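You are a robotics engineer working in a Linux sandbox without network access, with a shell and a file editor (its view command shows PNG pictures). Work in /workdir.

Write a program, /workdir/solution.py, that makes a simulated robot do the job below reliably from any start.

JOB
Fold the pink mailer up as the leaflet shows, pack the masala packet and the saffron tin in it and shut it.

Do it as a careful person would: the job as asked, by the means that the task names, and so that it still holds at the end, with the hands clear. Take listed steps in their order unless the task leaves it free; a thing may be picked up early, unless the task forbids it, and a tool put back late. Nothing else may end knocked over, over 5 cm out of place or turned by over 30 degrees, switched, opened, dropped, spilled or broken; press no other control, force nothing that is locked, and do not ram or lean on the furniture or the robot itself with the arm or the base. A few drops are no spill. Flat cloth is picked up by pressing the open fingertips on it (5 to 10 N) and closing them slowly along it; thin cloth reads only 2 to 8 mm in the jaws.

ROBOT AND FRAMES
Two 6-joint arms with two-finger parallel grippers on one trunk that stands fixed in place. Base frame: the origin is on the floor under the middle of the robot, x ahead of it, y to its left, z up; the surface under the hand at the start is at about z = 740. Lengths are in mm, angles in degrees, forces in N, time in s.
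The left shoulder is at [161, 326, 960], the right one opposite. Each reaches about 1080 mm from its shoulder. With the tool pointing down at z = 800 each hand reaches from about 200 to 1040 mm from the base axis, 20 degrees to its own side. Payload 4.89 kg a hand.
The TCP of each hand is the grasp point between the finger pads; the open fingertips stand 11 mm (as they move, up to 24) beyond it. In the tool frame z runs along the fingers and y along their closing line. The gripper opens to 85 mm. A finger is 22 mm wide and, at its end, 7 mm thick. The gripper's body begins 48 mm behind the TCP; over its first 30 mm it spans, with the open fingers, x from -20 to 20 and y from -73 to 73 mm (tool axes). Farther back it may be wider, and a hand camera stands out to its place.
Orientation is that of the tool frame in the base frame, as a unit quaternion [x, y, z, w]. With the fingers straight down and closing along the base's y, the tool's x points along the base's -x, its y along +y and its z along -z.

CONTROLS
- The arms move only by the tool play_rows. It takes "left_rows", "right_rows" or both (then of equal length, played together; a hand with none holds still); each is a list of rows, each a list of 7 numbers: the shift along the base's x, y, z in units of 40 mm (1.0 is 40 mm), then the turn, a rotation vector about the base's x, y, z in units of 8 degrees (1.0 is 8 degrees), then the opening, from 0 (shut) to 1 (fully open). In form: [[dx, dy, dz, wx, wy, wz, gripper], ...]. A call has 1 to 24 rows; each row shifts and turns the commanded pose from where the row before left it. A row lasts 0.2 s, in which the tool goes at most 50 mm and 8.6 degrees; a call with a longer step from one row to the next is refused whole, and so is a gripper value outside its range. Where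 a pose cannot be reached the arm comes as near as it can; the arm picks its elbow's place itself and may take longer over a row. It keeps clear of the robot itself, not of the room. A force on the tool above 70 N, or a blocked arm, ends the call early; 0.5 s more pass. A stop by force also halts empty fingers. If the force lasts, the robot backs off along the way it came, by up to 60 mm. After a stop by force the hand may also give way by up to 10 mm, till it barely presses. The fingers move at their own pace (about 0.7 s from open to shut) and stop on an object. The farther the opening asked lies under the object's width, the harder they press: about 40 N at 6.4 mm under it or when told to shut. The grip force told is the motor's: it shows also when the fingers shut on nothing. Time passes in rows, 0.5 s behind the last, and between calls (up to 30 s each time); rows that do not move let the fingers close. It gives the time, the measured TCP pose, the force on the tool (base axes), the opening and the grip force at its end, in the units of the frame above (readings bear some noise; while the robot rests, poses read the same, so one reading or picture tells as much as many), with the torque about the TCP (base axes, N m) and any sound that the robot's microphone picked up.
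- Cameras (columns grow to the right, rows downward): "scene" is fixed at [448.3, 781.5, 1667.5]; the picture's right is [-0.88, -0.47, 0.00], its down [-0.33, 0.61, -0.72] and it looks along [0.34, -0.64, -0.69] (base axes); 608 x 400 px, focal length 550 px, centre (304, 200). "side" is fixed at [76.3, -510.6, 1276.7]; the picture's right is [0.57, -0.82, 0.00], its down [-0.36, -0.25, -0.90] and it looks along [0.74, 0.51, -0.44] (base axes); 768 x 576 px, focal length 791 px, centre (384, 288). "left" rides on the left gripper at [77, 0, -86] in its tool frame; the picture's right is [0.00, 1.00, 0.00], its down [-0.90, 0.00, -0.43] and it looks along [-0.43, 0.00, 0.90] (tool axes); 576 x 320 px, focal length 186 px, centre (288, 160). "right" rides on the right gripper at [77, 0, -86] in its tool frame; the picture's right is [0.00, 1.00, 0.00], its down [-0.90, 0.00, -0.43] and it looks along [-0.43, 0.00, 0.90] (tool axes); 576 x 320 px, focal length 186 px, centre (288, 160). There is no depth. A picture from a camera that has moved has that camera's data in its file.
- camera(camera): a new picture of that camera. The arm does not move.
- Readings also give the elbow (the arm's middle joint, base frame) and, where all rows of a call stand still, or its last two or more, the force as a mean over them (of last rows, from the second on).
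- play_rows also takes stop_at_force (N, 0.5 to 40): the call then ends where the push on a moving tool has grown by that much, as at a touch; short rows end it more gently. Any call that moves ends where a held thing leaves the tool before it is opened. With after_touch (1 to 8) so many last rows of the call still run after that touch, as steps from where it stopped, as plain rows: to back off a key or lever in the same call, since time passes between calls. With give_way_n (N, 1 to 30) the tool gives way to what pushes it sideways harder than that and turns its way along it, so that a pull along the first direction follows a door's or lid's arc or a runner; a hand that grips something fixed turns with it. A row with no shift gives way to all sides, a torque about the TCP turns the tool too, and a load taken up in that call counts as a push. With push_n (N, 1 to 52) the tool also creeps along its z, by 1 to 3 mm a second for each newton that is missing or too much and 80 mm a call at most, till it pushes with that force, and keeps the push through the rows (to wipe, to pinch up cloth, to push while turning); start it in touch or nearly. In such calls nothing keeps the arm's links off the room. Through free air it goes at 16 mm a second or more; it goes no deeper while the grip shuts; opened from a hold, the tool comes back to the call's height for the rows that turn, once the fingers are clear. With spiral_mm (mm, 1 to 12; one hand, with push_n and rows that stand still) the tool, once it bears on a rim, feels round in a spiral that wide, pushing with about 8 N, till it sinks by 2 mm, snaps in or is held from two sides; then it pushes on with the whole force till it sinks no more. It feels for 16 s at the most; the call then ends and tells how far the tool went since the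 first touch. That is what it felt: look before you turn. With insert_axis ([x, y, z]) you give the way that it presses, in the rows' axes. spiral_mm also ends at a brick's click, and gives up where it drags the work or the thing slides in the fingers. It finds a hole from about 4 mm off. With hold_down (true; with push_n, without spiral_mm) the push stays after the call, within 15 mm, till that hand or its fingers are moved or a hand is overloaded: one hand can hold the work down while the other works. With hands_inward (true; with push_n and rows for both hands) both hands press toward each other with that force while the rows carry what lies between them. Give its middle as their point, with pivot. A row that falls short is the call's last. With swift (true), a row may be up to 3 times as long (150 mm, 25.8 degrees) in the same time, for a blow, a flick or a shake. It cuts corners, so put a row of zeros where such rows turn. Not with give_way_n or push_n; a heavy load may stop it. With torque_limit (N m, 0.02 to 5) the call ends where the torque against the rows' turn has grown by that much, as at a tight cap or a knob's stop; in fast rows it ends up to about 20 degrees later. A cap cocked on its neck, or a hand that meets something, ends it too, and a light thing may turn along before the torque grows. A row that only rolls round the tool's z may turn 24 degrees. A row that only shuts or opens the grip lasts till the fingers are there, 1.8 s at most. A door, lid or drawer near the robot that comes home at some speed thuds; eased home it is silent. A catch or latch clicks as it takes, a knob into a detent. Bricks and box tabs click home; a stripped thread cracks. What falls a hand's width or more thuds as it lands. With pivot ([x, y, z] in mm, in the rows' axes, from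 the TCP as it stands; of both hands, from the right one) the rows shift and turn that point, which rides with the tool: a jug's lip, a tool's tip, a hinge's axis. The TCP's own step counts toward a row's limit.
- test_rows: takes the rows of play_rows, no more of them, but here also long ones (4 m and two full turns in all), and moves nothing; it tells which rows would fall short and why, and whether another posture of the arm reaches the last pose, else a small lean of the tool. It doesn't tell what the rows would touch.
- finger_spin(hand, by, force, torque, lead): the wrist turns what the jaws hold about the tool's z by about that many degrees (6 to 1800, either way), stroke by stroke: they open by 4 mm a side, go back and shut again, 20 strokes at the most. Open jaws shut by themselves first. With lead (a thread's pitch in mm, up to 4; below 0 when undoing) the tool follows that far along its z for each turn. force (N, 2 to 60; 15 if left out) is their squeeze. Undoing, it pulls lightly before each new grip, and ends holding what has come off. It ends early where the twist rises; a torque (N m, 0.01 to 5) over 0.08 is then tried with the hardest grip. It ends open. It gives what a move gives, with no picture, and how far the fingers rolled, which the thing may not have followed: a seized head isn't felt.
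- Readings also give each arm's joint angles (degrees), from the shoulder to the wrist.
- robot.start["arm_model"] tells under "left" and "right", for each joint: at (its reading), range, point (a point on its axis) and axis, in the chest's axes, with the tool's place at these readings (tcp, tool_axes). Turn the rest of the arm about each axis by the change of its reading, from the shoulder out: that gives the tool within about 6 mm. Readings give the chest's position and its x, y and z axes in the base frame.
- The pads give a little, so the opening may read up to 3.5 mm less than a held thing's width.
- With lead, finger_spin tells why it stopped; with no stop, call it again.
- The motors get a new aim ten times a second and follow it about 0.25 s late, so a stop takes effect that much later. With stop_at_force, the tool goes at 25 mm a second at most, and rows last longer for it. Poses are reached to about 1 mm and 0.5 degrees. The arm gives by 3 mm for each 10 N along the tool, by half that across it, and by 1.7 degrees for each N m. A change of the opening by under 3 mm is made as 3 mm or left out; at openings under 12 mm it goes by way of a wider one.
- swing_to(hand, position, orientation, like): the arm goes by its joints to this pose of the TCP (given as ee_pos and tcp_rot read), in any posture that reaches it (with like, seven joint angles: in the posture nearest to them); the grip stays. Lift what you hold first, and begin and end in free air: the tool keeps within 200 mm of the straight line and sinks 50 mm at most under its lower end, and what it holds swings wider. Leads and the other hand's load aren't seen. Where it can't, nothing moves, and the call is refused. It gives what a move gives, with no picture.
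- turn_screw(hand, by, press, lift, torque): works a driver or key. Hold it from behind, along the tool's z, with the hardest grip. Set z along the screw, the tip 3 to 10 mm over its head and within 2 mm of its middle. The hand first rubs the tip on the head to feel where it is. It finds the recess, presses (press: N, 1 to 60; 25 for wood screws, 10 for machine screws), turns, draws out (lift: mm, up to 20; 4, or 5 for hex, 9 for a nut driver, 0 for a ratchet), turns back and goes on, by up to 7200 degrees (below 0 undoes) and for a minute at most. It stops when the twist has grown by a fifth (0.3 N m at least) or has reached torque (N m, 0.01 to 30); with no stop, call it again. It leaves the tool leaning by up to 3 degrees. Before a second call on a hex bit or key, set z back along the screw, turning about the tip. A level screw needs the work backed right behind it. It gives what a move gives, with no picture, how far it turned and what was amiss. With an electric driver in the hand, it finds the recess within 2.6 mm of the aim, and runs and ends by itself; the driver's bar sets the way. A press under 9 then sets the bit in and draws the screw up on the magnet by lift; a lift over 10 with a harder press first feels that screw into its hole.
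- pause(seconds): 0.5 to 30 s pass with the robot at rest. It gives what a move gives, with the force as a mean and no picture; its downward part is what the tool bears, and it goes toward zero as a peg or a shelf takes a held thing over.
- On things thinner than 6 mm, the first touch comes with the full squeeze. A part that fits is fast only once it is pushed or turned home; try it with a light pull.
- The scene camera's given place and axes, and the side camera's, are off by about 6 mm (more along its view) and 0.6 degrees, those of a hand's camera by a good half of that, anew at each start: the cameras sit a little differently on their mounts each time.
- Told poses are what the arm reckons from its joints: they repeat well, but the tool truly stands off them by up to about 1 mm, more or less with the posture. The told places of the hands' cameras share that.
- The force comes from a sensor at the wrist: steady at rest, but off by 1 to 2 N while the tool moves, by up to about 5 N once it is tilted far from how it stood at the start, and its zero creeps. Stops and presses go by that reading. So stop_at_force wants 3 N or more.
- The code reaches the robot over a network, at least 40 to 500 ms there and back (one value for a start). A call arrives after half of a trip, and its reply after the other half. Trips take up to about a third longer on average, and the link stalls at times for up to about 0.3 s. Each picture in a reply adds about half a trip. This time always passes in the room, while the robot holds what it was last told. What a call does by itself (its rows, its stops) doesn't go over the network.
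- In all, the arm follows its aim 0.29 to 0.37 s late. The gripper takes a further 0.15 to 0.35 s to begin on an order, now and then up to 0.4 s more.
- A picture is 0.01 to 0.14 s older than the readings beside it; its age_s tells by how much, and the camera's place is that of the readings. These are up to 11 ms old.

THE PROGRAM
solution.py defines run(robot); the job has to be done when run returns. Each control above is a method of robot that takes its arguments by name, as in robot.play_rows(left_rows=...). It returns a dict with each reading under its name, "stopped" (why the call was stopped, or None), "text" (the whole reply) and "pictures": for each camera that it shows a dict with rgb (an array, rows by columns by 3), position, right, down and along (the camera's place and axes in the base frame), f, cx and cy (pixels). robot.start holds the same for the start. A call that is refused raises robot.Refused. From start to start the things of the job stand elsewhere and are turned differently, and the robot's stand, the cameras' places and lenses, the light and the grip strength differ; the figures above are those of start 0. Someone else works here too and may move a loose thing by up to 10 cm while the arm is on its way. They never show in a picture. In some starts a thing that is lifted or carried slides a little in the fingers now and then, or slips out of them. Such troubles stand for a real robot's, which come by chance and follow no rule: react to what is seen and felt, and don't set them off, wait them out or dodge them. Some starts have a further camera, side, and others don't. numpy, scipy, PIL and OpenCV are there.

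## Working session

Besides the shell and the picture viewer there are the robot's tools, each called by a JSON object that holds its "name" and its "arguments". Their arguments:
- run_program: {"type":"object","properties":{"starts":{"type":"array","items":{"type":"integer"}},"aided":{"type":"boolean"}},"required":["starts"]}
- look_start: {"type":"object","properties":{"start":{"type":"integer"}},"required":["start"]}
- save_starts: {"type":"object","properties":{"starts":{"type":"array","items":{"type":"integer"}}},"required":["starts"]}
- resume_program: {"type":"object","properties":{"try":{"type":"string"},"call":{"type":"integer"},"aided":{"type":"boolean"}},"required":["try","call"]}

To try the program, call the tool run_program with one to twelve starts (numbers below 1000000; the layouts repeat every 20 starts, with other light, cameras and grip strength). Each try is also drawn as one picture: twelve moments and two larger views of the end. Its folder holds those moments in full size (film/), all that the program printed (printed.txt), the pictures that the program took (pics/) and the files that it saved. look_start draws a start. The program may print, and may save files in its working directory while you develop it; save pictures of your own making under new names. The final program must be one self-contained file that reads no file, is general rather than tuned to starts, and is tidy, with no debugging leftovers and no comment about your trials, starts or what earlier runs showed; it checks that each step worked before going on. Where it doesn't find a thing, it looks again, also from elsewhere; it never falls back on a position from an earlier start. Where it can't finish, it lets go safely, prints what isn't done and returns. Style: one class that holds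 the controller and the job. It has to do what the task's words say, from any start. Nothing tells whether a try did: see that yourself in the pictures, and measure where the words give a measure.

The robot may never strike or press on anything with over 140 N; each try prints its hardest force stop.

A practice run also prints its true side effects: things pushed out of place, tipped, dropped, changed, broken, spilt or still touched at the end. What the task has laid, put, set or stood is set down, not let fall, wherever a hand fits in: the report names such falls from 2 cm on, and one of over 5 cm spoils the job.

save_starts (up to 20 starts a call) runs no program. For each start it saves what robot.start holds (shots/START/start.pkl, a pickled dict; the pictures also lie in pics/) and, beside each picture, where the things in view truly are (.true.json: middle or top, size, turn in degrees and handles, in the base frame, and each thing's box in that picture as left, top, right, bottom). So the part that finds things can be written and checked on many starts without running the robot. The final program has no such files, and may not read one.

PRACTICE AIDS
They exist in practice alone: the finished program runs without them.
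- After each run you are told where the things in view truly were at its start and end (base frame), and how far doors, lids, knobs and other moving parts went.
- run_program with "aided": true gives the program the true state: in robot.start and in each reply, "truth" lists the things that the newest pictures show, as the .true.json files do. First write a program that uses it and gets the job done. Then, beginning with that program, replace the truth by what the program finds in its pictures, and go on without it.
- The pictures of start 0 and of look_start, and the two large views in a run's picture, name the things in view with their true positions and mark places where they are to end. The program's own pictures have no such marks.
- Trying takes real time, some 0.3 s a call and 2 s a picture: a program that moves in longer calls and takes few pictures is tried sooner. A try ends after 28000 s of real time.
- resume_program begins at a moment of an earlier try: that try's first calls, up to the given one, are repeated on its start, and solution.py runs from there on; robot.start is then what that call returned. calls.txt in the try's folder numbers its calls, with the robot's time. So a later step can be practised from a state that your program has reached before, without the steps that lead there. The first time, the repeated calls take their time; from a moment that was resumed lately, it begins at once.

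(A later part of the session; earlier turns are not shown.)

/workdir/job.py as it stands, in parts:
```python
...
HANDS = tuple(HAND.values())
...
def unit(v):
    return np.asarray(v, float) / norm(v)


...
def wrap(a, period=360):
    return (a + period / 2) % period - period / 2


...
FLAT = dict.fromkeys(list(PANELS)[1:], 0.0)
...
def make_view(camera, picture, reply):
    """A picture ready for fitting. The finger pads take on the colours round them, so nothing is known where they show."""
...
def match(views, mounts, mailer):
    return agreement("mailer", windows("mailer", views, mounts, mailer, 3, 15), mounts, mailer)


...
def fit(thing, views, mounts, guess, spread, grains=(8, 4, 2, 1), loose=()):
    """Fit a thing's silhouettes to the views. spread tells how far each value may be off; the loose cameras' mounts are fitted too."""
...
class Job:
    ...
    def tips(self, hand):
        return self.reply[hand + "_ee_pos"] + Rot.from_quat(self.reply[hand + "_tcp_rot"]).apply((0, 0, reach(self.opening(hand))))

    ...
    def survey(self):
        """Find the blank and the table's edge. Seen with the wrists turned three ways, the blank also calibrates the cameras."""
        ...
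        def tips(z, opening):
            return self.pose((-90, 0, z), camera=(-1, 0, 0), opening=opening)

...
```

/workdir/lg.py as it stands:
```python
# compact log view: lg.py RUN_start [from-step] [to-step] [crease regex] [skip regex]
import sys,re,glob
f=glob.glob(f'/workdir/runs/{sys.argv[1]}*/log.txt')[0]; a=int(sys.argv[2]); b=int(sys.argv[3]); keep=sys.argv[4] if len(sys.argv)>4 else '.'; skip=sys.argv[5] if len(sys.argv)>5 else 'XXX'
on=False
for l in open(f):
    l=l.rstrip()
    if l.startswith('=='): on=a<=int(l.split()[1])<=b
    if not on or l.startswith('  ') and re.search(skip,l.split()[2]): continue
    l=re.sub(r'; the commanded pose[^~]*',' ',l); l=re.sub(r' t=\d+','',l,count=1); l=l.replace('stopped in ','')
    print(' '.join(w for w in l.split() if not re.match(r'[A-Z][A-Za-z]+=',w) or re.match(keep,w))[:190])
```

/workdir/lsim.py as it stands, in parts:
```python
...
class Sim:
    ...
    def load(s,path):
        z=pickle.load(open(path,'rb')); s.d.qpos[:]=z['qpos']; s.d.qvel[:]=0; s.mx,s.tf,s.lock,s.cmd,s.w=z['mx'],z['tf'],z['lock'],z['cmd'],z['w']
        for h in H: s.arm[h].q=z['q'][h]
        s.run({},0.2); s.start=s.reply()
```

```bash
cd /workdir && cat > st.py <<'E'
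# is the hand at rest when the move returns? compare reply pose with picture pose
import sys,glob,pickle,numpy as np,collections
from job import *
np.set_printoptions(precision=1,suppress=True)
K=collections.defaultdict(list)
for f in sorted(glob.glob(f'runs/{sys.argv[1]}*/d/*.pkl')):
    c=pickle.load(open(f,'rb'))
    for i,(cam,p,r) in enumerate(c['shots']):
        if cam in HANDS:
            R=Rot.from_quat(r[cam+'_tcp_rot']); q=np.array(p['position'])-r[cam+'_ee_pos']-R.apply((77,0,-86))
            ang=np.degrees(np.arccos(np.clip(np.dot(unit(p['along']),R.apply(unit((-.4345,0,.9007)))),-1,1)))
            K[c['label'][:18],c['kind'],cam].append((*q,norm(q),ang))
for k,v in K.items():
    v=np.array(v); 
    if v[:,3].max()>1.8: print(k,len(v),'med',np.median(v,0),'max',v[v[:,3].argmax()])
print(r.keys()); print(p.keys())
E
python3 st.py 042; python3 lg.py 042_start47 3 4 'XX'
```

```text
('find the blank', 'survey', 'right') 60 med [-0.2 -0.9 -0.8  2.3  0.3] max [ 2.8 -0.3 -1.2  3.1  0.2]
('clear the packet o', 'moved', 'right') 6 med [ 0.6  0.3 -0.8  2.   0.3] max [-0.2  2.5 -0.9  2.7  0.3]
('clear the packet o', 'look', 'right') 6 med [ 0.7  0.7 -0.6  2.   0.3] max [-0.5  2.  -1.2  2.4  0.3]
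('lay the blank at t', 'moved', 'right') 40 med [-0.4 -0.9 -0.8  2.3  0.2] max [-1.1 -2.4 -1.1  2.8  0.2]
('lay the blank at t', 'look', 'right') 40 med [-0.5 -0.9 -0.9  2.4  0.3] max [-0.9 -2.8 -1.4  3.2  0.3]
('crease the back wa', 'moved', 'right') 22 med [-0.2 -1.  -1.   2.3  0.3] max [-0.9 -2.5 -1.1  2.9  0.4]
('crease the back wa', 'look', 'right') 11 med [-0.4 -0.9 -1.1  2.5  0.3] max [-0.4  2.7 -1.1  2.9  0.3]
('fold the back wall', 'moved', 'right') 22 med [-0.6 -1.3 -1.1  2.5  0.3] max [-1.  -2.9 -1.4  3.3  0.3]
('fold the back wall', 'look', 'right') 11 med [-0.2 -0.9 -0.7  2.2  0.3] max [-0.2  2.6 -0.9  2.7  0.2]
('fold the front wal', 'moved', 'right') 22 med [-0.8 -1.  -0.8  2.2  0.3] max [-1.  -2.6 -1.2  3.   0.4]
('fold the front wal', 'look', 'right') 11 med [-0.1 -0.7 -0.8  2.5  0.2] max [ 2.6 -0.4 -1.1  2.9  0.3]
('fold the right ear', 'moved', 'right') 22 med [-0.5 -1.3 -1.   2.5  0.3] max [ 2.6 -0.8 -1.   2.9  0.4]
('fold the right ear', 'look', 'right') 11 med [-0.3 -1.1 -0.8  2.3  0.3] max [-0.6 -2.4 -1.   2.7  0.4]
('fold the left ears', 'moved', 'right') 22 med [-0.5 -1.1 -0.8  2.3  0.2] max [-0.6  2.5 -1.2  2.8  0.2]
('fold the left ears', 'look', 'right') 11 med [-0.4 -0.9 -0.6  2.2  0.3] max [ 2.8 -0.4 -1.3  3.1  0.3]
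('raise the left wal', 'moved', 'right') 32 med [-0.3 -1.1 -0.9  2.4  0.3] max [-0.9 -2.8 -0.9  3.1  0.3]
('raise the left wal', 'look', 'right') 21 med [-0.6 -1.1 -0.8  2.2  0.3] max [ 2.8 -0.4 -1.2  3.1  0.3]
('raise the right wa', 'moved', 'right') 22 med [-0.4 -1.1 -0.9  2.4  0.3] max [-0.3  2.6 -1.3  2.9  0.2]
('raise the right wa', 'look', 'right') 11 med [-0.1 -1.  -0.8  2.4  0.3] max [-0.9 -2.5 -1.1  2.9  0.3]
('roll the side wall', 'moved', 'right') 11 med [-0.6 -1.1 -0.7  2.4  0.3] max [ 2.6 -0.4 -0.8  2.8  0.3]
('roll the side wall', 'look', 'right') 22 med [-0.4 -0.9 -0.8  2.3  0.3] max [ 3.  -0.4 -0.7  3.1  0.3]
('pack the tin', 'moved', 'right') 55 med [-0.3 -1.1 -0.8  2.3  0.3] max [-0.7 -3.2 -0.6  3.3  0.3]
('pack the tin', 'look', 'right') 44 med [-0.3 -0.9 -0.8  2.3  0.3] max [-0.5 -2.7 -1.2  3.   0.3]
('pack the packet', 'moved', 'right') 47 med [-0.3 -0.8 -0.8  2.2  0.3] max [-0.6 -2.7 -1.   3.   0.3]
('pack the packet', 'look', 'right') 35 med [-0.4 -0.9 -0.8  2.3  0.2] max [-0.7 -2.7 -1.2  3.   0.3]
('fold the tuck', 'moved', 'right') 11 med [-0.5 -1.  -1.   2.5  0.2] max [-0.7 -2.7 -1.2  3.   0.2]
('fold the tuck', 'look', 'right') 11 med [-0.6 -0.8 -0.8  2.3  0.3] max [ 2.8 -0.3 -1.   3.   0.4]
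('tuck the lid in', 'moved', 'right') 11 med [-0.7 -0.7 -0.8  2.3  0.2] max [-1.  -2.3 -1.2  2.8  0.3]
('tuck the lid in', 'look', 'right') 11 med [-0.3 -1.  -0.9  2.2  0.3] max [ 3.  -0.6 -1.   3.2  0.3]
('press the lid shut', 'moved', 'right') 11 med [-0.4 -0.8 -0.7  2.5  0.3] max [ 2.5 -0.8 -1.   2.8  0.3]
('press the lid shut', 'look', 'right') 11 med [-0.4 -0.8 -0.8  2.3  0.3] max [ 2.9 -0.1 -0.8  3.   0.3]
('clear the tin out ', 'moved', 'right') 9 med [-0.3 -0.6 -0.8  2.3  0.3] max [-0.3  2.6 -0.8  2.7  0.3]
('clear the tin out ', 'look', 'right') 9 med [-0.5 -1.  -0.8  2.2  0.3] max [ 2.8 -0.3 -1.1  3.   0.2]
dict_keys(['left_ee_pos', 'left_tcp_rot', 'left_force', 'left_mean force', 'left_torque', 'left_gripper_width', 'left_finger_force', 'left_joint angles', 'left_elbow', 'right_ee_pos', 'right_tcp_rot', 'right_force', 'right_mean force', 'right_torque', 'right_gripper_width', 'right_finger_force', 'right_joint angles', 'right_elbow', "left joints allow a turn about the tool's z of", "right joints allow a turn about the tool's z of"])
dict_keys(['position', 'right', 'down', 'along', 'f', 'cx', 'cy', 'age_s', 'rgb'])
== 3 lay the blank at the table's edge call 18 real 19
19 slide L(103,179,34) F(1,0,-0) w0.0 R(-191,-31,34) F(-0,-0,0) w0.0
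#c 23 slide2 False 0.97 true 1.0
24 slide L(103,179,2) F(-1,2,10) w0.0 R(-191,-31,2) F(-2,2,10) w0.0
25 slide L(5,174,3) F(3,-0,10) w0.0 R(-289,-34,2) F(5,2,10) w0.0
26 slide L(3,175,134) F(-0,-0,-1) w0.0 R(-292,-34,133) F(-0,-0,-1) w0.0
27 look L(-42,315,212) F(-1,-1,-1) w0.0 R(-313,140,211) F(-1,-0,1) w0.0
#31 (0.3s) look3 in 201.0 y -36.0 yaw 58.8 err(-2.5,0.0,-0.2)
32 slide L(103,179,34) F(1,-0,-0) w0.0 R(-50,-86,34) F(-0,-0,-0) w0.0
#c 36 slide4 False 0.98 true 2.9
37 slide L(103,179,2) F(0,2,9) w0.0 R(-50,-86,2) F(-2,1,10) w0.0
38 slide L(140,28,2) F(2,5,10) w0.0 R(-165,49,2) F(-1,-5,11) w0.0
39 slide L(140,27,135) F(0,0,-0) w0.0 R(-166,52,134) F(0,-0,-0) w0.0
40 look L(38,318,212) F(0,-0,-0) w0.0 R(-237,150,211) F(-0,-0,1) w0.0
#44 (0.3s) look5 in 139.1 y -69.1 yaw 7.3 err(-2.4,-0.1,0.3)
45 slide L(-45,197,35) F(1,0,-1) w0.0 R(50,-87,34) F(0,-1,-0) w0.0
#c 49 slide6 False 0.97 true 3.0
50 slide L(-45,197,2) F(-2,3,10) w0.0 R(50,-87,2) F(-2,-0,9) w0.0
51 slide L(109,164,2) F(-4,4,10) w0.0 R(-103,-45,2) F(1,-4,9) w0.0
52 slide L(109,162,134) F(0,0,-1) w0.0 R(-105,-45,135) F(-0,0,0) w0.0
53 look L(-159,253,212) F(1,0,-2) w0.0 R(-198,-67,212) F(-0,-1,1) w0.0
#57 (0.3s) look7 in 123.9 y -67.6 yaw -25.0 err(-1.6,-0.6,-0.0)
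58 slide L(-102,180,35) F(1,0,-0) w0.0 R(192,-31,34) F(0,0,-0) w0.0
#c 62 slide8 False 0.97 true 1.8
63 slide L(-102,180,2) F(-1,-0,8) w0.0 R(192,-31,2) F(-2,-2,9) w0.0
64 slide L(13,215,2) F(-4,1,9) w0.0 R(11,-147,2) F(4,1,8) w0.0
65 slide L(32,208,2) F(-4,2,8) w0.0 R(-27,-149,2) F(5,0,10) w0.0
66 slide L(33,207,134) F(0,1,-1) w0.0 R(-30,-150,134) F(1,-0,-1) w0.0
67 look L(-255,134,212) F(1,0,-1) w0.0 R(-117,-159,212) F(0,-0,0) w0.0
#71 (0.3s) look9 in 68.3 y -11.2 yaw -83.4 err(-2.2,-0.2,-0.4)
72 slide L(-192,31,36) F(-0,0,-0) w0.0 R(193,30,35) F(0,0,-0) w0.0
#c 76 slide10 False 0.97 true 3.1
77 slide L(-193,31,2) F(-1,-1,8) w0.0 R(193,31,2) F(1,-2,10) w0.0
78 slide L(-207,-2,2) F(1,3,8) w0.0 R(174,-59,2) F(1,4,9) w0.0
79 slide L(-208,-4,135) F(-0,-0,-1) w0.0 R(173,-61,134) F(0,0,-1) w0.0
80 look L(-185,-98,212) F(-0,1,-2) w0.0 R(136,-134,212) F(0,-0,0) w0.0
#84 (0.3s) look11 in 24.7 y -1.9 yaw -89.0 err(-1.8,0.1,0.0)
85 slide L(-192,31,36) F(-1,0,0) w0.0 R(192,30,35) F(0,0,-0) w0.0
#c 89 slide12 False 0.97 true 1.9
90 slide L(-193,31,2) F(-1,-2,8) w0.0 R(192,31,2) F(0,-0,10) w0.0
91 slide L(-194,29,3) F(2,2,5) w0.0 R(191,20,2) F(1,4,8) w0.0
92 slide L(-195,28,136) F(-1,0,-1) w0.0 R(190,17,135) F(1,1,-1) w0.0
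93 look L(-165,-71,213) F(0,1,-1) w0.0 R(158,-78,212) F(1,-0,1) w0.0
#97 (0.3s) look13 in 20.8 y -0.3 yaw -89.8 err(-1.7,-0.3,-0.8)
== 4 crease the back wall call 97 real 109
98 raise_back L(-25,85,87) F(-0,1,-1) w0.0 R(34,-138,55) F(1,-1,1) w0.0
#c 102 raise_back14 False 0.96 true 3.3
103 raise_back L(-24,85,32) F(0,0,0) w0.0
104 raise_back L(-24,86,2) F(-2,0,13) w0.0
#c 108 raise_back15 False 0.95 true 3.3
109 raise_back L(-24,86,2) F(-2,-0,13) w0.0 R(34,-107,-35) F(1,-1,0) w0.0
110 raise_back L(-24,86,3) F(-1,0,14) w0.0 R(34,-55,114) F(0,-1,-1) w0.0 ~
111 raise_back L(-24,86,2) F(-2,1,13) w0.0 R(34,-138,106) F(-0,-0,0) w0.0 ~
112 raise_back L(-24,85,105) F(-1,1,-1) w0.0 ~
113 look L(-162,-70,212) F(1,-0,-2) w0.0 R(161,-71,212) F(0,-0,0) w0.0 ~
#117 (1.1s) look16 in 22.0 y -0.5 yaw -89.6 err(-3.5,-0.5,-0.6)
```

```bash
cd /workdir && cat > st.py <<'E'
import sys,glob,pickle,numpy as np,collections
from job import *
np.set_printoptions(precision=1,suppress=True)
for d in sorted(glob.glob(f'runs/{sys.argv[1]}*'))[:5]:
  for h in HANDS:
    B=[];T=[]
    for f in sorted(glob.glob(d+'/d/*.pkl')):
      c=pickle.load(open(f,'rb'))
      for i,(cam,p,r) in enumerate(c['shots']):
        if cam==h:
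            R=Rot.from_quat(r[cam+'_tcp_rot']); q=np.array(p['position'])-r[cam+'_ee_pos']-R.apply((77,0,-86)); B.append(q); T.append(R.inv().apply(q))
    B,T=np.array(B),np.array(T); print(d,h,len(B),'base',B.mean(0),B.std(0),'tool',T.mean(0),T.std(0))
E
python3 st.py 042
```

```text
runs/042_start46 left 59 base [-0.1  0.2 -0.6] [0.2 0.2 0.2] tool [0.4 0.2 0.4] [0.3 0.3 0.2]
runs/042_start46 right 59 base [ 1.7 -1.1 -0.8] [0.2 0.2 0.2] tool [-0.9 -1.3  1. ] [0.7 0.7 0.6]
runs/042_start47 left 65 base [ 0.3  0.3 -0.8] [0.2 0.2 0.2] tool [0.1 0.4 0.7] [0.4 0.3 0.2]
runs/042_start47 right 65 base [-0.9 -2.  -0.9] [0.2 0.2 0.2] tool [ 1.4 -1.5  0. ] [0.9 0.7 0.6]
runs/042_start48 left 61 base [ 0.3  0.4 -0.8] [0.2 0.2 0.2] tool [0.1 0.5 0.7] [0.3 0.3 0.2]
runs/042_start48 right 61 base [-0.7 -2.3 -1. ] [0.2 0.3 0.2] tool [ 1.3 -1.8  0.1] [1.1 0.7 0.7]
runs/042_start49 left 63 base [-0.1 -0.4 -0.7] [0.2 0.2 0.2] tool [ 0.2 -0.3  0.6] [0.3 0.2 0.2]
runs/042_start49 right 63 base [ 0.9  2.  -0.8] [0.2 0.2 0.2] tool [-0.8  1.5  1.4] [0.6 0.6 0.4]
runs/042_start50 left 61 base [-0.1  0.2 -0.6] [0.2 0.2 0.2] tool [0.3 0.1 0.4] [0.3 0.3 0.2]
runs/042_start50 right 61 base [ 1.7 -0.8 -0.6] [0.2 0.2 0.2] tool [-0.9 -1.2  0.9] [0.6 0.7 0.5]
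```

```bash
cd /workdir && cat > st2.py <<'E'
import sys,glob,pickle,re,numpy as np,collections
from job import *
np.set_printoptions(precision=1,suppress=True)
for d in sorted(glob.glob('runs/04[12]*')):
  o=d[5:]
  for h,n in (('right','saf'),('left','mas')):
    B=[]
    for f in sorted(glob.glob(d+'/d/*.pkl'))[:12]:
      c=pickle.load(open(f,'rb'))
      for i,(cam,p,r) in enumerate(c['shots']):
        if cam==h: B.append(np.array(p['position'])-r[cam+'_ee_pos']-Rot.from_quat(r[cam+'_tcp_rot']).apply((77,0,-86)))
    m=re.findall(rf'#i held {n} \S+ tips \[(.*?)\] true \[(.*?)\]',open(d+'/log.txt').read())
    if m:
        a,b=(np.array(x.split(),float) for x in m[-1]); o+=f"  {h} cam-ee {np.mean(B,0)} true-tips(y) {-(b[0]-a[0]):.1f}"
  print(o, re.findall(r"# edge \S+ (.*)",open(d+'/log.txt').read())[0][:0])
E
python3 st2.py; grep -h "# edge" runs/042*/log.txt | cut -c1-330 | head -5
```

```text
041_start25  right cam-ee [-1.   1.8 -0.8] true-tips(y) -0.3  left cam-ee [ 0.3 -0.4 -0.7] true-tips(y) -0.8 
041_start30  right cam-ee [ 1.  -2.2 -1. ] true-tips(y) -0.1  left cam-ee [ 0.   0.4 -0.8] true-tips(y) -0.4 
041_start42  right cam-ee [ 0.5  1.7 -0.6] true-tips(y) -0.2  left cam-ee [ 0.  -0.3 -0.5] true-tips(y) -0.7 
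041_start43  right cam-ee [-2.1  0.5 -0.9] true-tips(y) 0.6  left cam-ee [ 0.5 -0.2 -0.8] true-tips(y) 0.9 
041_start44  right cam-ee [ 0.5  1.9 -0.9] true-tips(y) 0.4  left cam-ee [ 0.1 -0.3 -0.6] true-tips(y) -0.8 
041_start45  right cam-ee [ 0.1  2.4 -1. ] true-tips(y) -0.6  left cam-ee [ 0.2 -0.3 -0.7] true-tips(y) -1.0 
042_start46  right cam-ee [ 1.7 -1.1 -0.9] true-tips(y) 0.8  left cam-ee [-0.1  0.1 -0.6] true-tips(y) -1.2 
042_start47  right cam-ee [-0.9 -2.  -0.9] true-tips(y) 0.1  left cam-ee [ 0.3  0.4 -0.8] true-tips(y) 0.3 
042_start48  right cam-ee [-0.8 -2.3 -1.1] true-tips(y) -0.8  left cam-ee [ 0.3  0.4 -0.8] true-tips(y) -0.5 
042_start49  right cam-ee [ 0.9  2.  -0.8] true-tips(y) 1.1  left cam-ee [-0.1 -0.5 -0.6] true-tips(y) -1.0 
042_start50  right cam-ee [ 1.6 -0.9 -0.7] true-tips(y) -0.4  left cam-ee [-0.1  0.2 -0.5] true-tips(y) -0.4 
042_start51  right cam-ee [-1.1 -1.1 -0.6] true-tips(y) -0.1  left cam-ee [ 0.3  0.2 -0.3] true-tips(y) -0.6 
042_start52 
042_start53  right cam-ee [-1.5 -1.1 -0.8] true-tips(y) 0.6  left cam-ee [ 0.4  0.2 -0.7] true-tips(y) -0.0 
042_start54  right cam-ee [-0.3  2.4 -1. ] true-tips(y) 0.4  left cam-ee [ 0.2 -0.4 -0.9] true-tips(y) -0.7 
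042_start55  right cam-ee [-0.8 -2.3 -1. ] true-tips(y) -1.0  left cam-ee [ 0.3  0.4 -0.8] true-tips(y) 0.3 
042_start56  right cam-ee [ 0.2  1.7 -0.7] true-tips(y) 0.6  left cam-ee [ 0.1 -0.3 -0.5] true-tips(y) -0.3 
042_start57  right cam-ee [ 2.5 -0.3 -1. ] true-tips(y) 0.2  left cam-ee [-0.3  0.  -0.8] true-tips(y) 0.2 
# edge 570.5 {'scene': [3.6, -1.0, 4.2, -0.1, 0.0, -0.1], 'right': [-2.0, -1.3, -6.2, -0.4, 0.4, -0.5], 'left': [-0.3, -0.9, -4.1, -0.3, -0.3, 0.0], 'side': [7.5, -3.7, -3.2, -0.1, 0.1, -0.6]}
# edge 621.5 {'scene': [0.8, 1.2, 15.5, -0.4, 0.1, 0.0], 'right': [0.4, -6.5, -1.8, -0.6, 0.1, 0.1], 'left': [2.6, 0.6, 2.3, -0.3, 0.1, -0.1], 'side': [-0.3, -2.5, 7.9, -0.1, 0.0, 0.2]}
# edge 570.5 {'scene': [0.2, 0.2, 7.8, -0.6, 0.2, -0.1], 'right': [-1.3, 0.3, -3.2, -0.3, 0.5, 0.4], 'left': [-0.2, -3.8, -1.0, -0.3, -0.2, -0.0], 'side': [-4.7, -1.8, -1.2, 0.0, 0.3, 0.1]}
# edge 567.5 {'scene': [0.9, -2.2, 4.5, -0.0, -0.0, -0.1], 'right': [-3.5, 1.2, -2.2, -0.0, 0.3, 0.2], 'left': [0.6, 3.2, -0.5, -0.3, 0.2, 0.1], 'side': [2.2, -1.9, 2.6, 0.5, 0.0, 0.1]}
# edge 623.5 {'scene': [2.4, -0.6, 4.5, 0.0, -0.7, -0.3], 'right': [-1.7, 0.5, 7.7, -0.3, 0.4, -0.2], 'left': [1.9, 1.6, 8.5, -0.0, -0.0, -0.3], 'side': [2.5, -1.4, 6.8, -0.1, -0.3, -0.2]}
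```

```bash
cd /workdir && cat > st3.py <<'E'
import sys,glob,pickle,re,numpy as np,cv2
from multiprocessing import Pool
from job import *
np.set_printoptions(precision=1,suppress=True)
def views(c,fix):
    out=[]
    for cam,p,r in c['shots']:
        p=dict(p); p['rgb']=cv2.imdecode(p['rgb'],1)
        if fix and cam in HANDS: p['position']=r[cam+'_ee_pos']+Rot.from_quat(r[cam+'_tcp_rot']).apply((77,0,-86))
        out.append(make_view(cam,p,r))
    return out
def one(d):
    cv2.setNumThreads(1); res=[]
    for fix in (0,1):
        c=pickle.load(open(glob.glob(d+'/d/*survey.pkl')[0],'rb')); v=views(c,fix); m={k:np.zeros(6) for k in c['mounts']}; v=v[len(m):]
        s,m=fit('mailer',v,m,c['mailer'],{'x':20,'y':20,'yaw':8},loose=tuple(m)); t=c['truth']
        E=[(s['x']-t['x'],s['y']-t['y'],wrap(s['yaw']-t['yaw']))]; mt=np.mean([match(v[i:i+2],m,s) for i in range(0,8,2)])
        for f in sorted(glob.glob(d+'/d/*_look.pkl'))[::3]:
            c=pickle.load(open(f,'rb')); t=c['truth']; v=views(c,fix)[-len(m):]
            st=c['mailer']; s=fit('mailer',v,m,st,{"x": 10, "y": 10, "yaw": 6, **{k:3 for k in FLAT}},(2,1))[0]
            E.append((s['x']-t['x'],s['y']-t['y'],wrap(s['yaw']-t['yaw'])))
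        res.append((np.array(E),mt))
    return d,res
if __name__=='__main__':
    A=[[],[]]
    for d,res in Pool(4).imap(one,sorted(glob.glob('runs/04[12]*'))):
        print(d[5:],*[f"{E.mean(0)} m{mt:.3f}" for E,mt in res])
        for i in (0,1): A[i].append(res[i][0])
    for a in A: a=np.vstack(a); print(np.sqrt((a**2).mean(0)).round(2).tolist(),np.abs(a).max(0),a.mean(0))
E
nproc; timeout 560 python3 st3.py
```

```text
2
041_start25 [-1.1  0.3 -0.4] m0.959 [-0.3 -0.7 -0.3] m0.959
041_start30 [ 0.8 -0.5 -0. ] m0.977 [ 1.   0.6 -0.3] m0.978
041_start42 [0.7 0.4 0.1] m0.968 [ 0.7 -0.  -0. ] m0.967
041_start43 [-1.4 -1.1 -0.5] m0.978 [-0.3 -1.5 -0.1] m0.979
041_start44 [ 0.3  0.6 -0. ] m0.970 [ 0.2 -0.2 -0.2] m0.970
041_start45 [-0.1  0.9  0. ] m0.961 [ 0.  -0.4 -0.1] m0.962
042_start46 [ 1.3 -1.6  0.2] m0.965 [ 0.7 -0.5 -0.1] m0.967
042_start47 [-1.3 -0.5 -0.3] m0.972 [-0.4 -0.1 -0.1] m0.976
042_start48 [-0.5  0.  -0.2] m0.976 [0.4 0.6 0.1] m0.979
042_start49 [0.6 0.9 0.1] m0.969 [ 0.2 -0.   0.1] m0.969
042_start50 [ 1.1 -0.5  0.3] m0.978 [ 0.6 -0.3 -0. ] m0.979
042_start51 [-0.9  0.2 -0.1] m0.977 [-0.1  0.5  0.1] m0.979
042_start52 [0.3 1.1 0.3] m0.964 [-0.2  0.4  0.2] m0.963
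042_start53 [-0.1  0.1 -0.2] m0.967 [0.6 0.2 0.2] m0.969
042_start54 [-0.1  1.1 -0.1] m0.979 [ 0.5 -0.1 -0.2] m0.979
042_start55 [-0.2 -0.2 -0.4] m0.973 [ 0.7  0.4 -0.1] m0.975
042_start56 [0.3 0.5 0. ] m0.976 [ 0.2 -0.2 -0. ] m0.975
042_start57 [ 1.3 -0.8  0.7] m0.977 [ 0.4 -0.2  0.3] m0.977
[1.16, 0.82, 0.41] [3.5 2.4 1.1] [ 0.   0.  -0.1]
[0.94, 0.63, 0.31] [2.8 2.4 0.8] [ 0.3 -0.1 -0. ]
```

```bash
cd /workdir && python3 lg.py 044_start61 11 11 'FR|BA|Lfr|Lba|Lwa' | cut -c1-200; python3 lg.py 044_start58 11 11 'FR|BA|Lfr|Lba|Lwa' | cut -c1-200 | head -50
```

```text
== 11 roll the side walls in call 296 real 299
297 square_walls L(-91,-0,154) F(-0,-1,0) w85.3 R(87,6,129) F(-0,-1,0) w32.1 ~ Lfrea=79 Lbaea=78 Lwa=47
298 square_walls L(-91,-0,78) F(1,-0,0) w85.3 R(87,7,105) F(-0,-1,-0) w32.1 ~ FR=60 Lfrea=79 Lbaea=78 Lwa=47
#c 302 square_walls41 False 0.95 true 3.4
303 square_walls L(-91,0,64) F(1,-0,7) w87.2 ~ Lfrea=79 Lbaea=79 Lwa=47
304 square_walls L(-91,1,57) F(-0,-0,5) w64.0 ~ Lfrea=79 Lbaea=79 Lwa=47
305 square_walls L(-91,1,52) F(0,0,7) w44.8 ~ Lfrea=79 Lbaea=78 Lwa=34
306 square_walls L(-91,1,48) F(-1,-0,8) w24.8 ~ Lfrea=80 Lbaea=79 Lwa=35
307 square_walls L(-91,1,48) F(-0,-0,7) w24.8 R(88,7,22) F(-0,-1,0) w32.1 ~ Lfrea=80 Lbaea=79 Lwa=35
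308 square_walls L(-90,1,48) F(2,0,8) w24.8 R(86,7,21) F(-4,-1,0) w3.2 ~ FR=86 Lfrea=78 Lbaea=77 Lwa=34
309 square_walls L(-91,-0,155) F(1,0,-0) w23.9 ~ FR=86 BA=84
!! Stuck INJECTED square_walls
310 back_off L(-91,-0,159) F(1,0,-0) w55.2 ~ FR=86 BA=84
311 back_off R(88,5,25) F(-0,-0,-0) w55.6 ~ FR=68 BA=64 Lbaea=76
312 back_off L(-91,0,229) F(0,-0,-1) w55.2 ~ FR=68 BA=64 Lfrea=78 Lbaea=76
313 back_off L(-91,0,229) F(0,-0,-1) w55.2 ~ FR=68 BA=64 Lfrea=78 Lbaea=76
314 back_off R(87,-28,86) F(-0,-1,-0) w55.6 ~ FR=68 BA=64 Lfrea=78
315 back_off R(88,-28,200) F(-0,-1,-1) w55.6 ~ FR=68
316 look L(-161,-77,213) F(1,1,0) w0.0 R(161,-84,210) F(0,-0,-1) w0.0 ~ Lfrea=78 Lbaea=76 Lwa=36
#320 (1.9s) look42 in 28.9 y -6.4 yaw -88.4 err(0.4,-2.4,0.6) FR=68 BA=63 Lfrea=78/78 Lbaea=76/76 Lwa=36/36
321 square_walls L(-90,-1,153) F(0,-0,-0) w85.3 R(87,7,130) F(0,-1,-0) w32.1 ~ Lfrea=78 Lbaea=76 Lwa=36
322 square_walls L(-90,0,78) F(1,-1,0) w85.3 R(87,7,105) F(0,-1,0) w32.1 ~ Lfrea=78 Lbaea=76 Lwa=36
#c 326 square_walls43 False 0.95 true 3.6
327 square_walls L(-90,0,64) F(-0,0,8) w87.2 ~ Lfrea=78 Lbaea=76 Lwa=36
328 square_walls L(-90,1,59) F(-0,-0,4) w63.1 STOP row 3 (left hand): the held thing left the tool ~ Lfrea=77 Lbaea=76 Lwa=35
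329 square_walls L(-90,1,57) F(-0,-1,12) w67.2 R(85,8,105) F(-0,-1,-0) w32.1 ~ FR=86 Lfrea=78 Lbaea=76 Lwa=32
330 square_walls L(-90,1,51) F(-0,0,13) w50.4 ~ FR=88 BA=87 Lfrea=78 Lbaea=76 Lwa=25
331 square_walls L(-90,-1,40) F(0,0,0) w23.7 ~ FR=68 Lfrea=75 Lbaea=76 Lwa=36
332 square_walls R(85,8,22) F(-1,-1,-0) w32.1 ~ FR=68 BA=64 Lfrea=75 Lbaea=76 Lwa=36
333 square_walls R(85,9,22) F(-1,-1,0) w3.2 ~ FR=66 BA=63 Lfrea=74 Lbaea=76 Lwa=36
334 square_walls L(-90,-1,150) F(0,-1,-0) w23.7 ~ FR=66 BA=63 Lfrea=74 Lbaea=76
335 tow R(85,8,21) F(0,-1,1) w3.2 ~ FR=66 BA=64 Lfrea=74
336 square_walls R(85,8,19) F(0,-4,6) w3.2 ~ FR=64 BA=66 Lfrea=74
337 look L(-160,-120,208) F(1,0,0) w0.0 R(85,8,18) F(-0,-3,5) w2.8 ~ FR=63 BA=68 Lfrea=74 Lbaea=76 Lwa=37
#340 (1.7s) look44 in 68.5 y -1.5 yaw -88.6 err(0.0,-1.5,0.4) FR=65/63 BA=69/68 Lfrea=77/74 Lbaea=76/76 Lwa=38/37
!! Stuck the long walls do not stand upright
341 back_off R(84,5,22) F(-0,-1,0) w55.6 ~ FR=63 BA=64 Lfrea=74 Lbaea=76 Lwa=37
342 back_off R(83,-27,82) F(0,-1,-0) w55.6 ~ FR=63 BA=64 Lfrea=74 Lbaea=76
343 back_off R(83,-27,200) F(-0,-1,-1) w55.6 ~ FR=63 Lfrea=74
344 look L(-165,-115,208) F(1,1,0) w0.0 R(155,-123,210) F(-0,-0,-1) w0.0 ~ FR=63 Lfrea=74 Lbaea=76 Lwa=37
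#348 (1.7s) look45 in 68.0 y -7.9 yaw -88.2 err(-0.5,-2.9,0.8) FR=64/63 BA=63 Lfrea=76/74 Lbaea=74/76 Lwa=38/37
349 square_walls L(-91,-1,149) F(0,-1,0) w85.3 R(86,8,130) F(0,-1,0) w32.1 ~ Lfrea=74 Lbaea=76 Lwa=37
350 square_walls L(-91,-0,74) F(0,-0,-0) w85.3 R(86,8,105) F(0,-1,0) w32.1 ~ Lfrea=74 Lbaea=76 Lwa=37
#c 354 square_walls46 False 0.94 true 4.5
355 square_walls L(-90,-0,60) F(0,0,7) w88.1 ~ Lfrea=74 Lbaea=76 Lwa=37
356 square_walls L(-91,1,55) F(0,-2,12) w64.8 ~ BA=84 Lfrea=74 Lbaea=76 Lwa=34
357 square_walls L(-90,1,49) F(1,-1,9) w46.3 ~ FR=85 BA=87 Lfrea=74 Lbaea=76 Lwa=26
358 square_walls L(-91,-1,40) F(0,-1,0) w23.9 ~ Lfrea=73 Lbaea=75 Lwa=36
359 square_walls R(85,9,22) F(0,-1,0) w32.1 ~ FR=68 BA=64 Lfrea=73 Lbaea=75 Lwa=36
360 square_walls R(85,9,21) F(-0,-1,0) w3.2 ~ FR=67 BA=63 Lfrea=72 Lbaea=75 Lwa=36
361 square_walls L(-91,-0,150) F(0,1,-0) w23.9 ~ FR=67 BA=63 Lfrea=72
362 tow R(85,8,21) F(1,-1,0) w2.8 ~ FR=67 BA=63 Lfrea=72 Lbaea=75
363 square_walls R(85,8,19) F(0,-3,7) w2.8 ~ FR=67 BA=66 Lfrea=72 Lbaea=75
364 look L(-161,-121,209) F(0,2,0) w0.0 R(85,8,18) F(0,-2,5) w2.8 ~ FR=67 BA=67 Lfrea=72 Lbaea=75 Lwa=36
#367 (1.5s) look47 in 71.3 y -0.6 yaw -89.8 err(0.8,-2.6,0.2) FR=66/67 BA=69/67 Lfrea=75/72 Lbaea=74/75 Lwa=37/36
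!! Stuck the long walls do not stand upright
368 back_off R(84,5,22) F(-0,-1,0) w55.2 ~ FR=67 BA=64 Lfrea=72 Lbaea=75 Lwa=37
369 back_off R(85,-27,81) F(-0,-1,-0) w55.2 ~ FR=67 BA=64 Lfrea=72 Lbaea=75
370 back_off R(85,-28,200) F(-0,-1,-1) w55.2 ~ FR=67 BA=64 Lfrea=72
371 look L(-161,-121,208) F(0,1,-0) w0.0 R(159,-121,210) F(0,-0,-1) w0.0 ~ FR=67 Lfrea=72 Lbaea=75 Lwa=37
#375 (1.6s) look48 in 70.2 y -7.8 yaw -89.3 err(0.7,-2.8,0.7) FR=66/67 BA=63 Lfrea=74/72 Lbaea=73/75 Lwa=37/37
== 11 roll the side walls in call 317 real 309
318 square_walls L(-91,-3,153) F(1,1,0) w85.3 R(82,8,132) F(1,-1,-2) w31.9 ~ FR=59 Lfrea=78 Lbaea=70 Lwa=39
319 square_walls L(-91,-3,78) F(1,1,-1) w85.3 R(82,8,106) F(0,-0,-2) w31.9 ~ FR=59 BA=57 Lfrea=78 Lbaea=70 Lwa=39
#c 323 square_walls43 True 0.50 true 74.0
!! Stuck the mailer has been moved
324 back_off L(-91,-3,78) F(0,1,-1) w85.3 ~ FR=59 BA=57 Lfrea=78 Lbaea=70 Lwa=39
325 back_off R(82,6,109) F(0,-1,-2) w54.8 ~ FR=59 BA=57 Lfrea=78 Lbaea=70 Lwa=39
326 back_off L(-91,-3,147) F(1,1,0) w85.3 ~ FR=59 Lfrea=78 Lbaea=70 Lwa=39
327 back_off L(-91,-2,200) F(1,1,-1) w85.3 ~ FR=59 BA=57 Lfrea=78 Lbaea=70
328 back_off R(82,-27,170) F(-0,-1,-2) w54.8 ~ FR=59 Lfrea=78 Lbaea=70 Lwa=39
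329 back_off R(82,-27,200) F(-0,-1,-2) w54.8 ~ FR=59 Lfrea=78 Lbaea=70 Lwa=39
330 look L(-160,-82,212) F(1,-0,1) w0.0 R(157,-74,212) F(-1,-1,-1) w0.0 ~ FR=59 Lfrea=78 Lbaea=70 Lwa=39
#334 (1.4s) look44 in 78.0 y 44.5 yaw -94.2 err(1.5,0.5,-0.2) FR=61/59 BA=56 Lfrea=84/78 Lbaea=70/70 Lwa=38/39
335 square_walls L(-91,-2,152) F(1,0,-0) w85.3 R(81,8,131) F(-0,-1,-1) w31.9 ~ Lfrea=78 Lbaea=70 Lwa=39
336 square_walls L(-91,-3,77) F(1,1,-0) w85.3 R(81,8,106) F(-0,-1,-2) w31.9 ~ Lfrea=78 Lbaea=70 Lwa=39
#c 340 square_walls45 False 0.97 true 2.0
341 square_walls L(-91,-2,63) F(-0,1,8) w87.6 ~ Lfrea=78 Lbaea=70 Lwa=39
342 square_walls L(-90,-2,56) F(0,0,6) w64.4 ~ Lfrea=78 Lbaea=70 Lwa=37
343 square_walls L(-91,-2,52) F(1,0,7) w46.1 ~ Lfrea=78 Lbaea=70 Lwa=22
344 square_walls L(-90,-2,46) F(0,2,5) w25.2 ~ Lfrea=78 Lbaea=69 Lwa=18
345 square_walls L(-90,-2,46) F(0,2,6) w25.2 R(82,8,24) F(-0,-1,-2) w31.9 ~ FR=89 BA=67 Lfrea=78 Lbaea=69 Lwa=18
346 square_walls L(-90,-2,46) F(-0,2,5) w25.2 R(82,8,23) F(3,-1,-1) w3.2 ~ FR=89 BA=67 Lfrea=78 Lbaea=69 Lwa=18
347 square_walls L(-90,-3,154) F(0,1,0) w23.5 ~ FR=89 BA=66 Lfrea=79 Lbaea=69
348 tow R(81,8,23) F(-1,-1,-2) w2.9 ~ FR=89 BA=66 Lbaea=69
349 square_walls R(81,8,23) F(0,-3,8) w2.9 ~ FR=89 BA=67 Lbaea=69
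350 look L(-161,-123,212) F(1,-0,1) w0.0 R(81,8,22) F(-0,-3,8) w2.9 ~ FR=89 BA=67 Lfrea=80 Lbaea=69 Lwa=22
#353 (2.0s) look46 in 70.4 y 3.9 yaw -90.0 err(0.9,0.9,-0.0) FR=90/89 BA=66/67 Lfrea=84/80 Lbaea=72/69 Lwa=21/22
!! Stuck the long walls do not stand upright
354 back_off R(85,5,26) F(-0,-1,-2) w55.7 ~ FR=68 BA=66 Lfrea=79 Lbaea=69 Lwa=30
355 back_off R(86,-26,83) F(-0,-1,-2) w55.7 ~ FR=68 BA=66 Lfrea=79 Lbaea=69
356 back_off R(86,-27,199) F(-0,-1,-2) w55.7 ~ FR=68 BA=66 Lfrea=79
357 look L(-157,-124,212) F(1,-0,1) w0.0 R(160,-120,211) F(-1,-2,-1) w0.0 ~ FR=68 Lfrea=79 Lbaea=69 Lwa=30
#361 (1.7s) look47 in 70.2 y -0.8 yaw -89.9 err(1.7,0.2,0.1) FR=69/68 BA=65 Lfrea=83/79 Lbaea=70/69 Lwa=28/30
362 square_walls L(-91,-3,152) F(2,1,0) w85.3 R(82,9,131) F(0,-1,-1) w31.9 ~ Lfrea=79 Lbaea=69
363 square_walls L(-91,-3,77) F(1,1,-0) w85.3 R(82,8,106) F(-0,-1,-1) w31.9 ~ Lfrea=79 Lbaea=69 Lwa=30
#c 367 square_walls48 False 0.96 true 1.9
368 square_walls L(-91,-2,63) F(-0,1,9) w87.6 ~ Lfrea=79 Lbaea=69 Lwa=30
369 square_walls L(-91,-2,58) F(0,1,9) w67.3 ~ Lfrea=79 Lbaea=69 Lwa=25
370 square_walls L(-91,-2,53) F(0,1,9) w47.3 ~ Lfrea=79 Lbaea=69 Lwa=19
371 square_walls L(-91,-1,48) F(2,3,4) w24.1 STOP row 3 (left hand): the held thing left the tool ~ Lfrea=78 Lbaea=69 Lwa=19
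372 square_walls L(-90,0,45) F(1,1,9) w24.9 R(85,8,105) F(-1,-1,-1) w31.9 ~ FR=92 Lfrea=78 Lbaea=69 Lwa=6
373 square_walls L(-90,0,43) F(1,0,7) w24.9 R(85,8,22) F(-0,-1,-1) w31.9 ~ FR=92 BA=67 Lfrea=78 Lbaea=69 Lwa=5
374 square_walls L(-90,0,43) F(1,1,7) w24.9 R(85,8,21) F(-0,-1,-1) w3.2 ~ FR=92 BA=67 Lfrea=78 Lbaea=69 Lwa=5
375 square_walls L(-90,-0,150) F(1,1,1) w22.9 ~ FR=92 BA=67 Lfrea=78 Lbaea=69
376 tow R(85,9,21) F(-0,-1,-2) w2.9 ~ FR=92 BA=67 Lfrea=78 Lbaea=69
377 square_walls R(85,9,21) F(1,-2,6) w2.9 ~ FR=92 BA=67 Lfrea=78 Lbaea=69
378 look L(-160,-121,209) F(1,-0,2) w0.0 R(85,9,21) F(1,-2,7) w2.9 ~ FR=92 BA=67 Lfrea=78 Lbaea=69 Lwa=6
#381 (2.0s) look49 in 69.7 y 0.1 yaw -89.5 err(2.2,1.1,0.5) FR=94/92 BA=66/67 Lfrea=83/78 Lbaea=70/69 Lwa=4/6
!! Stuck the long walls do not stand upright
382 back_off R(85,6,24) F(-0,-1,-1) w54.8 ~ FR=68 BA=66 Lfrea=79 Lbaea=69 Lwa=17
```

```bash
cd /workdir && for r in 042_start46 042_start47 042_start53; do python3 lg.py $r 11 11 'FR|BA|Lfr|Lba|Lwa' | cut -c1-200 | head -14; done; grep -h square_walls runs/04[12]*/log.txt | grep STOP | cut -c1-150
```

```text
== 11 roll the side walls in call 222 real 301
223 square_walls L(-90,2,153) F(1,0,-0) w85.1 R(85,8,130) F(1,-3,-2) w31.9 ~ Lfrea=79 Lbaea=84 Lwa=45
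224 square_walls L(-90,2,77) F(0,0,-0) w85.1 R(85,8,105) F(1,-3,-2) w31.9 ~ Lfrea=79 Lbaea=84 Lwa=45
#c 228 square_walls31 False 0.94 true 4.9
229 square_walls L(-89,3,64) F(1,0,8) w87.8 ~ Lfrea=80 Lbaea=85 Lwa=45
230 square_walls L(-89,3,58) F(0,0,6) w67.3 ~ Lfrea=79 Lbaea=85 Lwa=45
231 square_walls L(-89,2,53) F(0,-0,8) w47.5 ~ Lfrea=80 Lbaea=85 Lwa=36
232 square_walls L(-89,3,49) F(1,-0,9) w27.0 ~ Lfrea=80 Lbaea=85 Lwa=29
233 square_walls L(-89,3,48) F(1,-0,10) w27.0 R(85,8,23) F(1,-3,-1) w31.9 ~ Lfrea=80 Lbaea=85 Lwa=29
234 square_walls L(-89,3,48) F(1,-0,9) w27.0 R(84,8,22) F(-1,-3,-1) w3.0 ~ Lfrea=80 Lbaea=85 Lwa=29
235 square_walls L(-89,2,154) F(0,0,-1) w23.9 ~ FR=88 BA=87 Lbaea=84
236 tow R(85,9,22) F(2,-4,0) w2.7 ~ FR=88 BA=87 Lfrea=81
237 square_walls R(85,9,22) F(2,-6,9) w2.7 ~ FR=88 BA=87 Lfrea=81
238 look L(-160,-119,212) F(3,-0,-0) w0.0 R(85,9,21) F(2,-5,10) w2.7 ~ FR=88 BA=87 Lfrea=81 Lbaea=84
== 11 roll the side walls in call 255 real 321
256 square_walls L(-92,1,154) F(-0,-0,-1) w85.3 R(88,8,131) F(1,0,0) w32.1 ~ Lfrea=77 Lbaea=80 Lwa=43
257 square_walls L(-92,1,80) F(-0,1,0) w85.3 R(88,8,106) F(0,0,1) w32.1 ~ Lfrea=77 Lbaea=80 Lwa=43
#c 261 square_walls37 False 0.96 true 1.7
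262 square_walls L(-91,2,65) F(-0,0,8) w87.2 ~ Lfrea=77 Lbaea=80 Lwa=43
263 square_walls L(-91,2,59) F(-1,0,6) w64.5 ~ Lfrea=77 Lbaea=80 Lwa=43
264 square_walls L(-91,2,53) F(-1,1,5) w46.7 ~ Lfrea=78 Lbaea=80 Lwa=35
265 square_walls L(-91,2,51) F(-1,-0,4) w25.9 STOP row 3 (left hand): the held thing left the tool ~ Lfrea=78 Lbaea=81 Lwa=32
266 square_walls L(-90,1,47) F(-0,-0,15) w26.5 R(85,8,106) F(0,0,0) w32.1 ~ BA=88 Lfrea=80 Lbaea=83 Lwa=26
267 square_walls L(-90,1,47) F(-0,-0,15) w26.7 R(85,8,22) F(-0,0,1) w32.1 ~ FR=89 Lfrea=80 Lbaea=83 Lwa=25
268 square_walls L(-90,1,47) F(-0,-0,14) w26.7 R(85,8,22) F(-1,-0,1) w3.2 ~ FR=89 Lfrea=80 Lbaea=83 Lwa=24
269 square_walls L(-90,-0,151) F(-1,1,-0) w23.2 ~ FR=89 BA=88 Lfrea=80
270 tow R(85,8,22) F(0,-0,0) w2.7 ~ FR=89 BA=88 Lfrea=80
271 square_walls R(85,9,21) F(1,-2,9) w2.7 ~ FR=89 BA=88 Lfrea=80
== 11 roll the side walls in call 234 real 306
235 square_walls L(-91,1,152) F(-1,-0,-1) w85.2 R(86,7,131) F(1,0,-2) w32.1 ~ Lfrea=79 Lbaea=78 Lwa=44
236 square_walls L(-92,1,77) F(-1,0,-1) w85.2 R(86,7,106) F(1,0,-2) w32.1 ~ FR=60 Lfrea=79 Lbaea=78 Lwa=44
#c 240 square_walls33 False 0.97 true 0.9
241 square_walls L(-91,2,63) F(-1,1,6) w87.3 ~ Lfrea=79 Lbaea=78 Lwa=44
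242 square_walls L(-91,1,57) F(-2,0,5) w64.8 ~ Lfrea=79 Lbaea=78 Lwa=44
243 square_walls L(-91,2,52) F(-0,-0,7) w47.1 ~ Lfrea=79 Lbaea=78 Lwa=32
244 square_walls L(-92,2,47) F(-2,0,6) w24.0 ~ Lfrea=79 Lbaea=78 Lwa=30
245 square_walls L(-92,2,47) F(-2,0,7) w24.0 R(86,7,23) F(1,0,-1) w32.1 ~ FR=87 Lfrea=79 Lbaea=78 Lwa=30
246 square_walls L(-91,2,47) F(-1,0,6) w24.0 R(86,7,22) F(-1,-0,-2) w3.3 ~ FR=87 Lfrea=79 Lbaea=78 Lwa=30
247 square_walls L(-91,0,153) F(-1,0,-2) w24.9 ~ FR=87 BA=86 Lfrea=79
248 tow R(87,7,22) F(1,0,-3) w2.7 ~ FR=87 BA=86 Lfrea=79
249 square_walls R(86,7,22) F(2,-1,8) w2.7 ~ FR=87 BA=86 Lfrea=79
250 look L(-161,-120,212) F(-1,-0,-1) w0.0 R(86,7,22) F(2,-1,7) w2.7 ~ FR=87 BA=86 Lfrea=79 Lbaea=78
  265 t=322 square_walls L(-91,2,51) F(-1,-0,4) w25.9 STOP stopped in row 3 (left hand): the held thing left the tool; the commanded pose is now the m
  280 t=321 square_walls L(-91,-1,116) F(-1,0,0) w23.5 STOP stopped in row 3 (left hand): the held thing left the tool; the commanded pose is now the 
  278 t=321 square_walls L(-90,3,50) F(-1,0,7) w26.4 STOP stopped in row 3 (left hand): the held thing left the tool; the commanded pose is now the me
```

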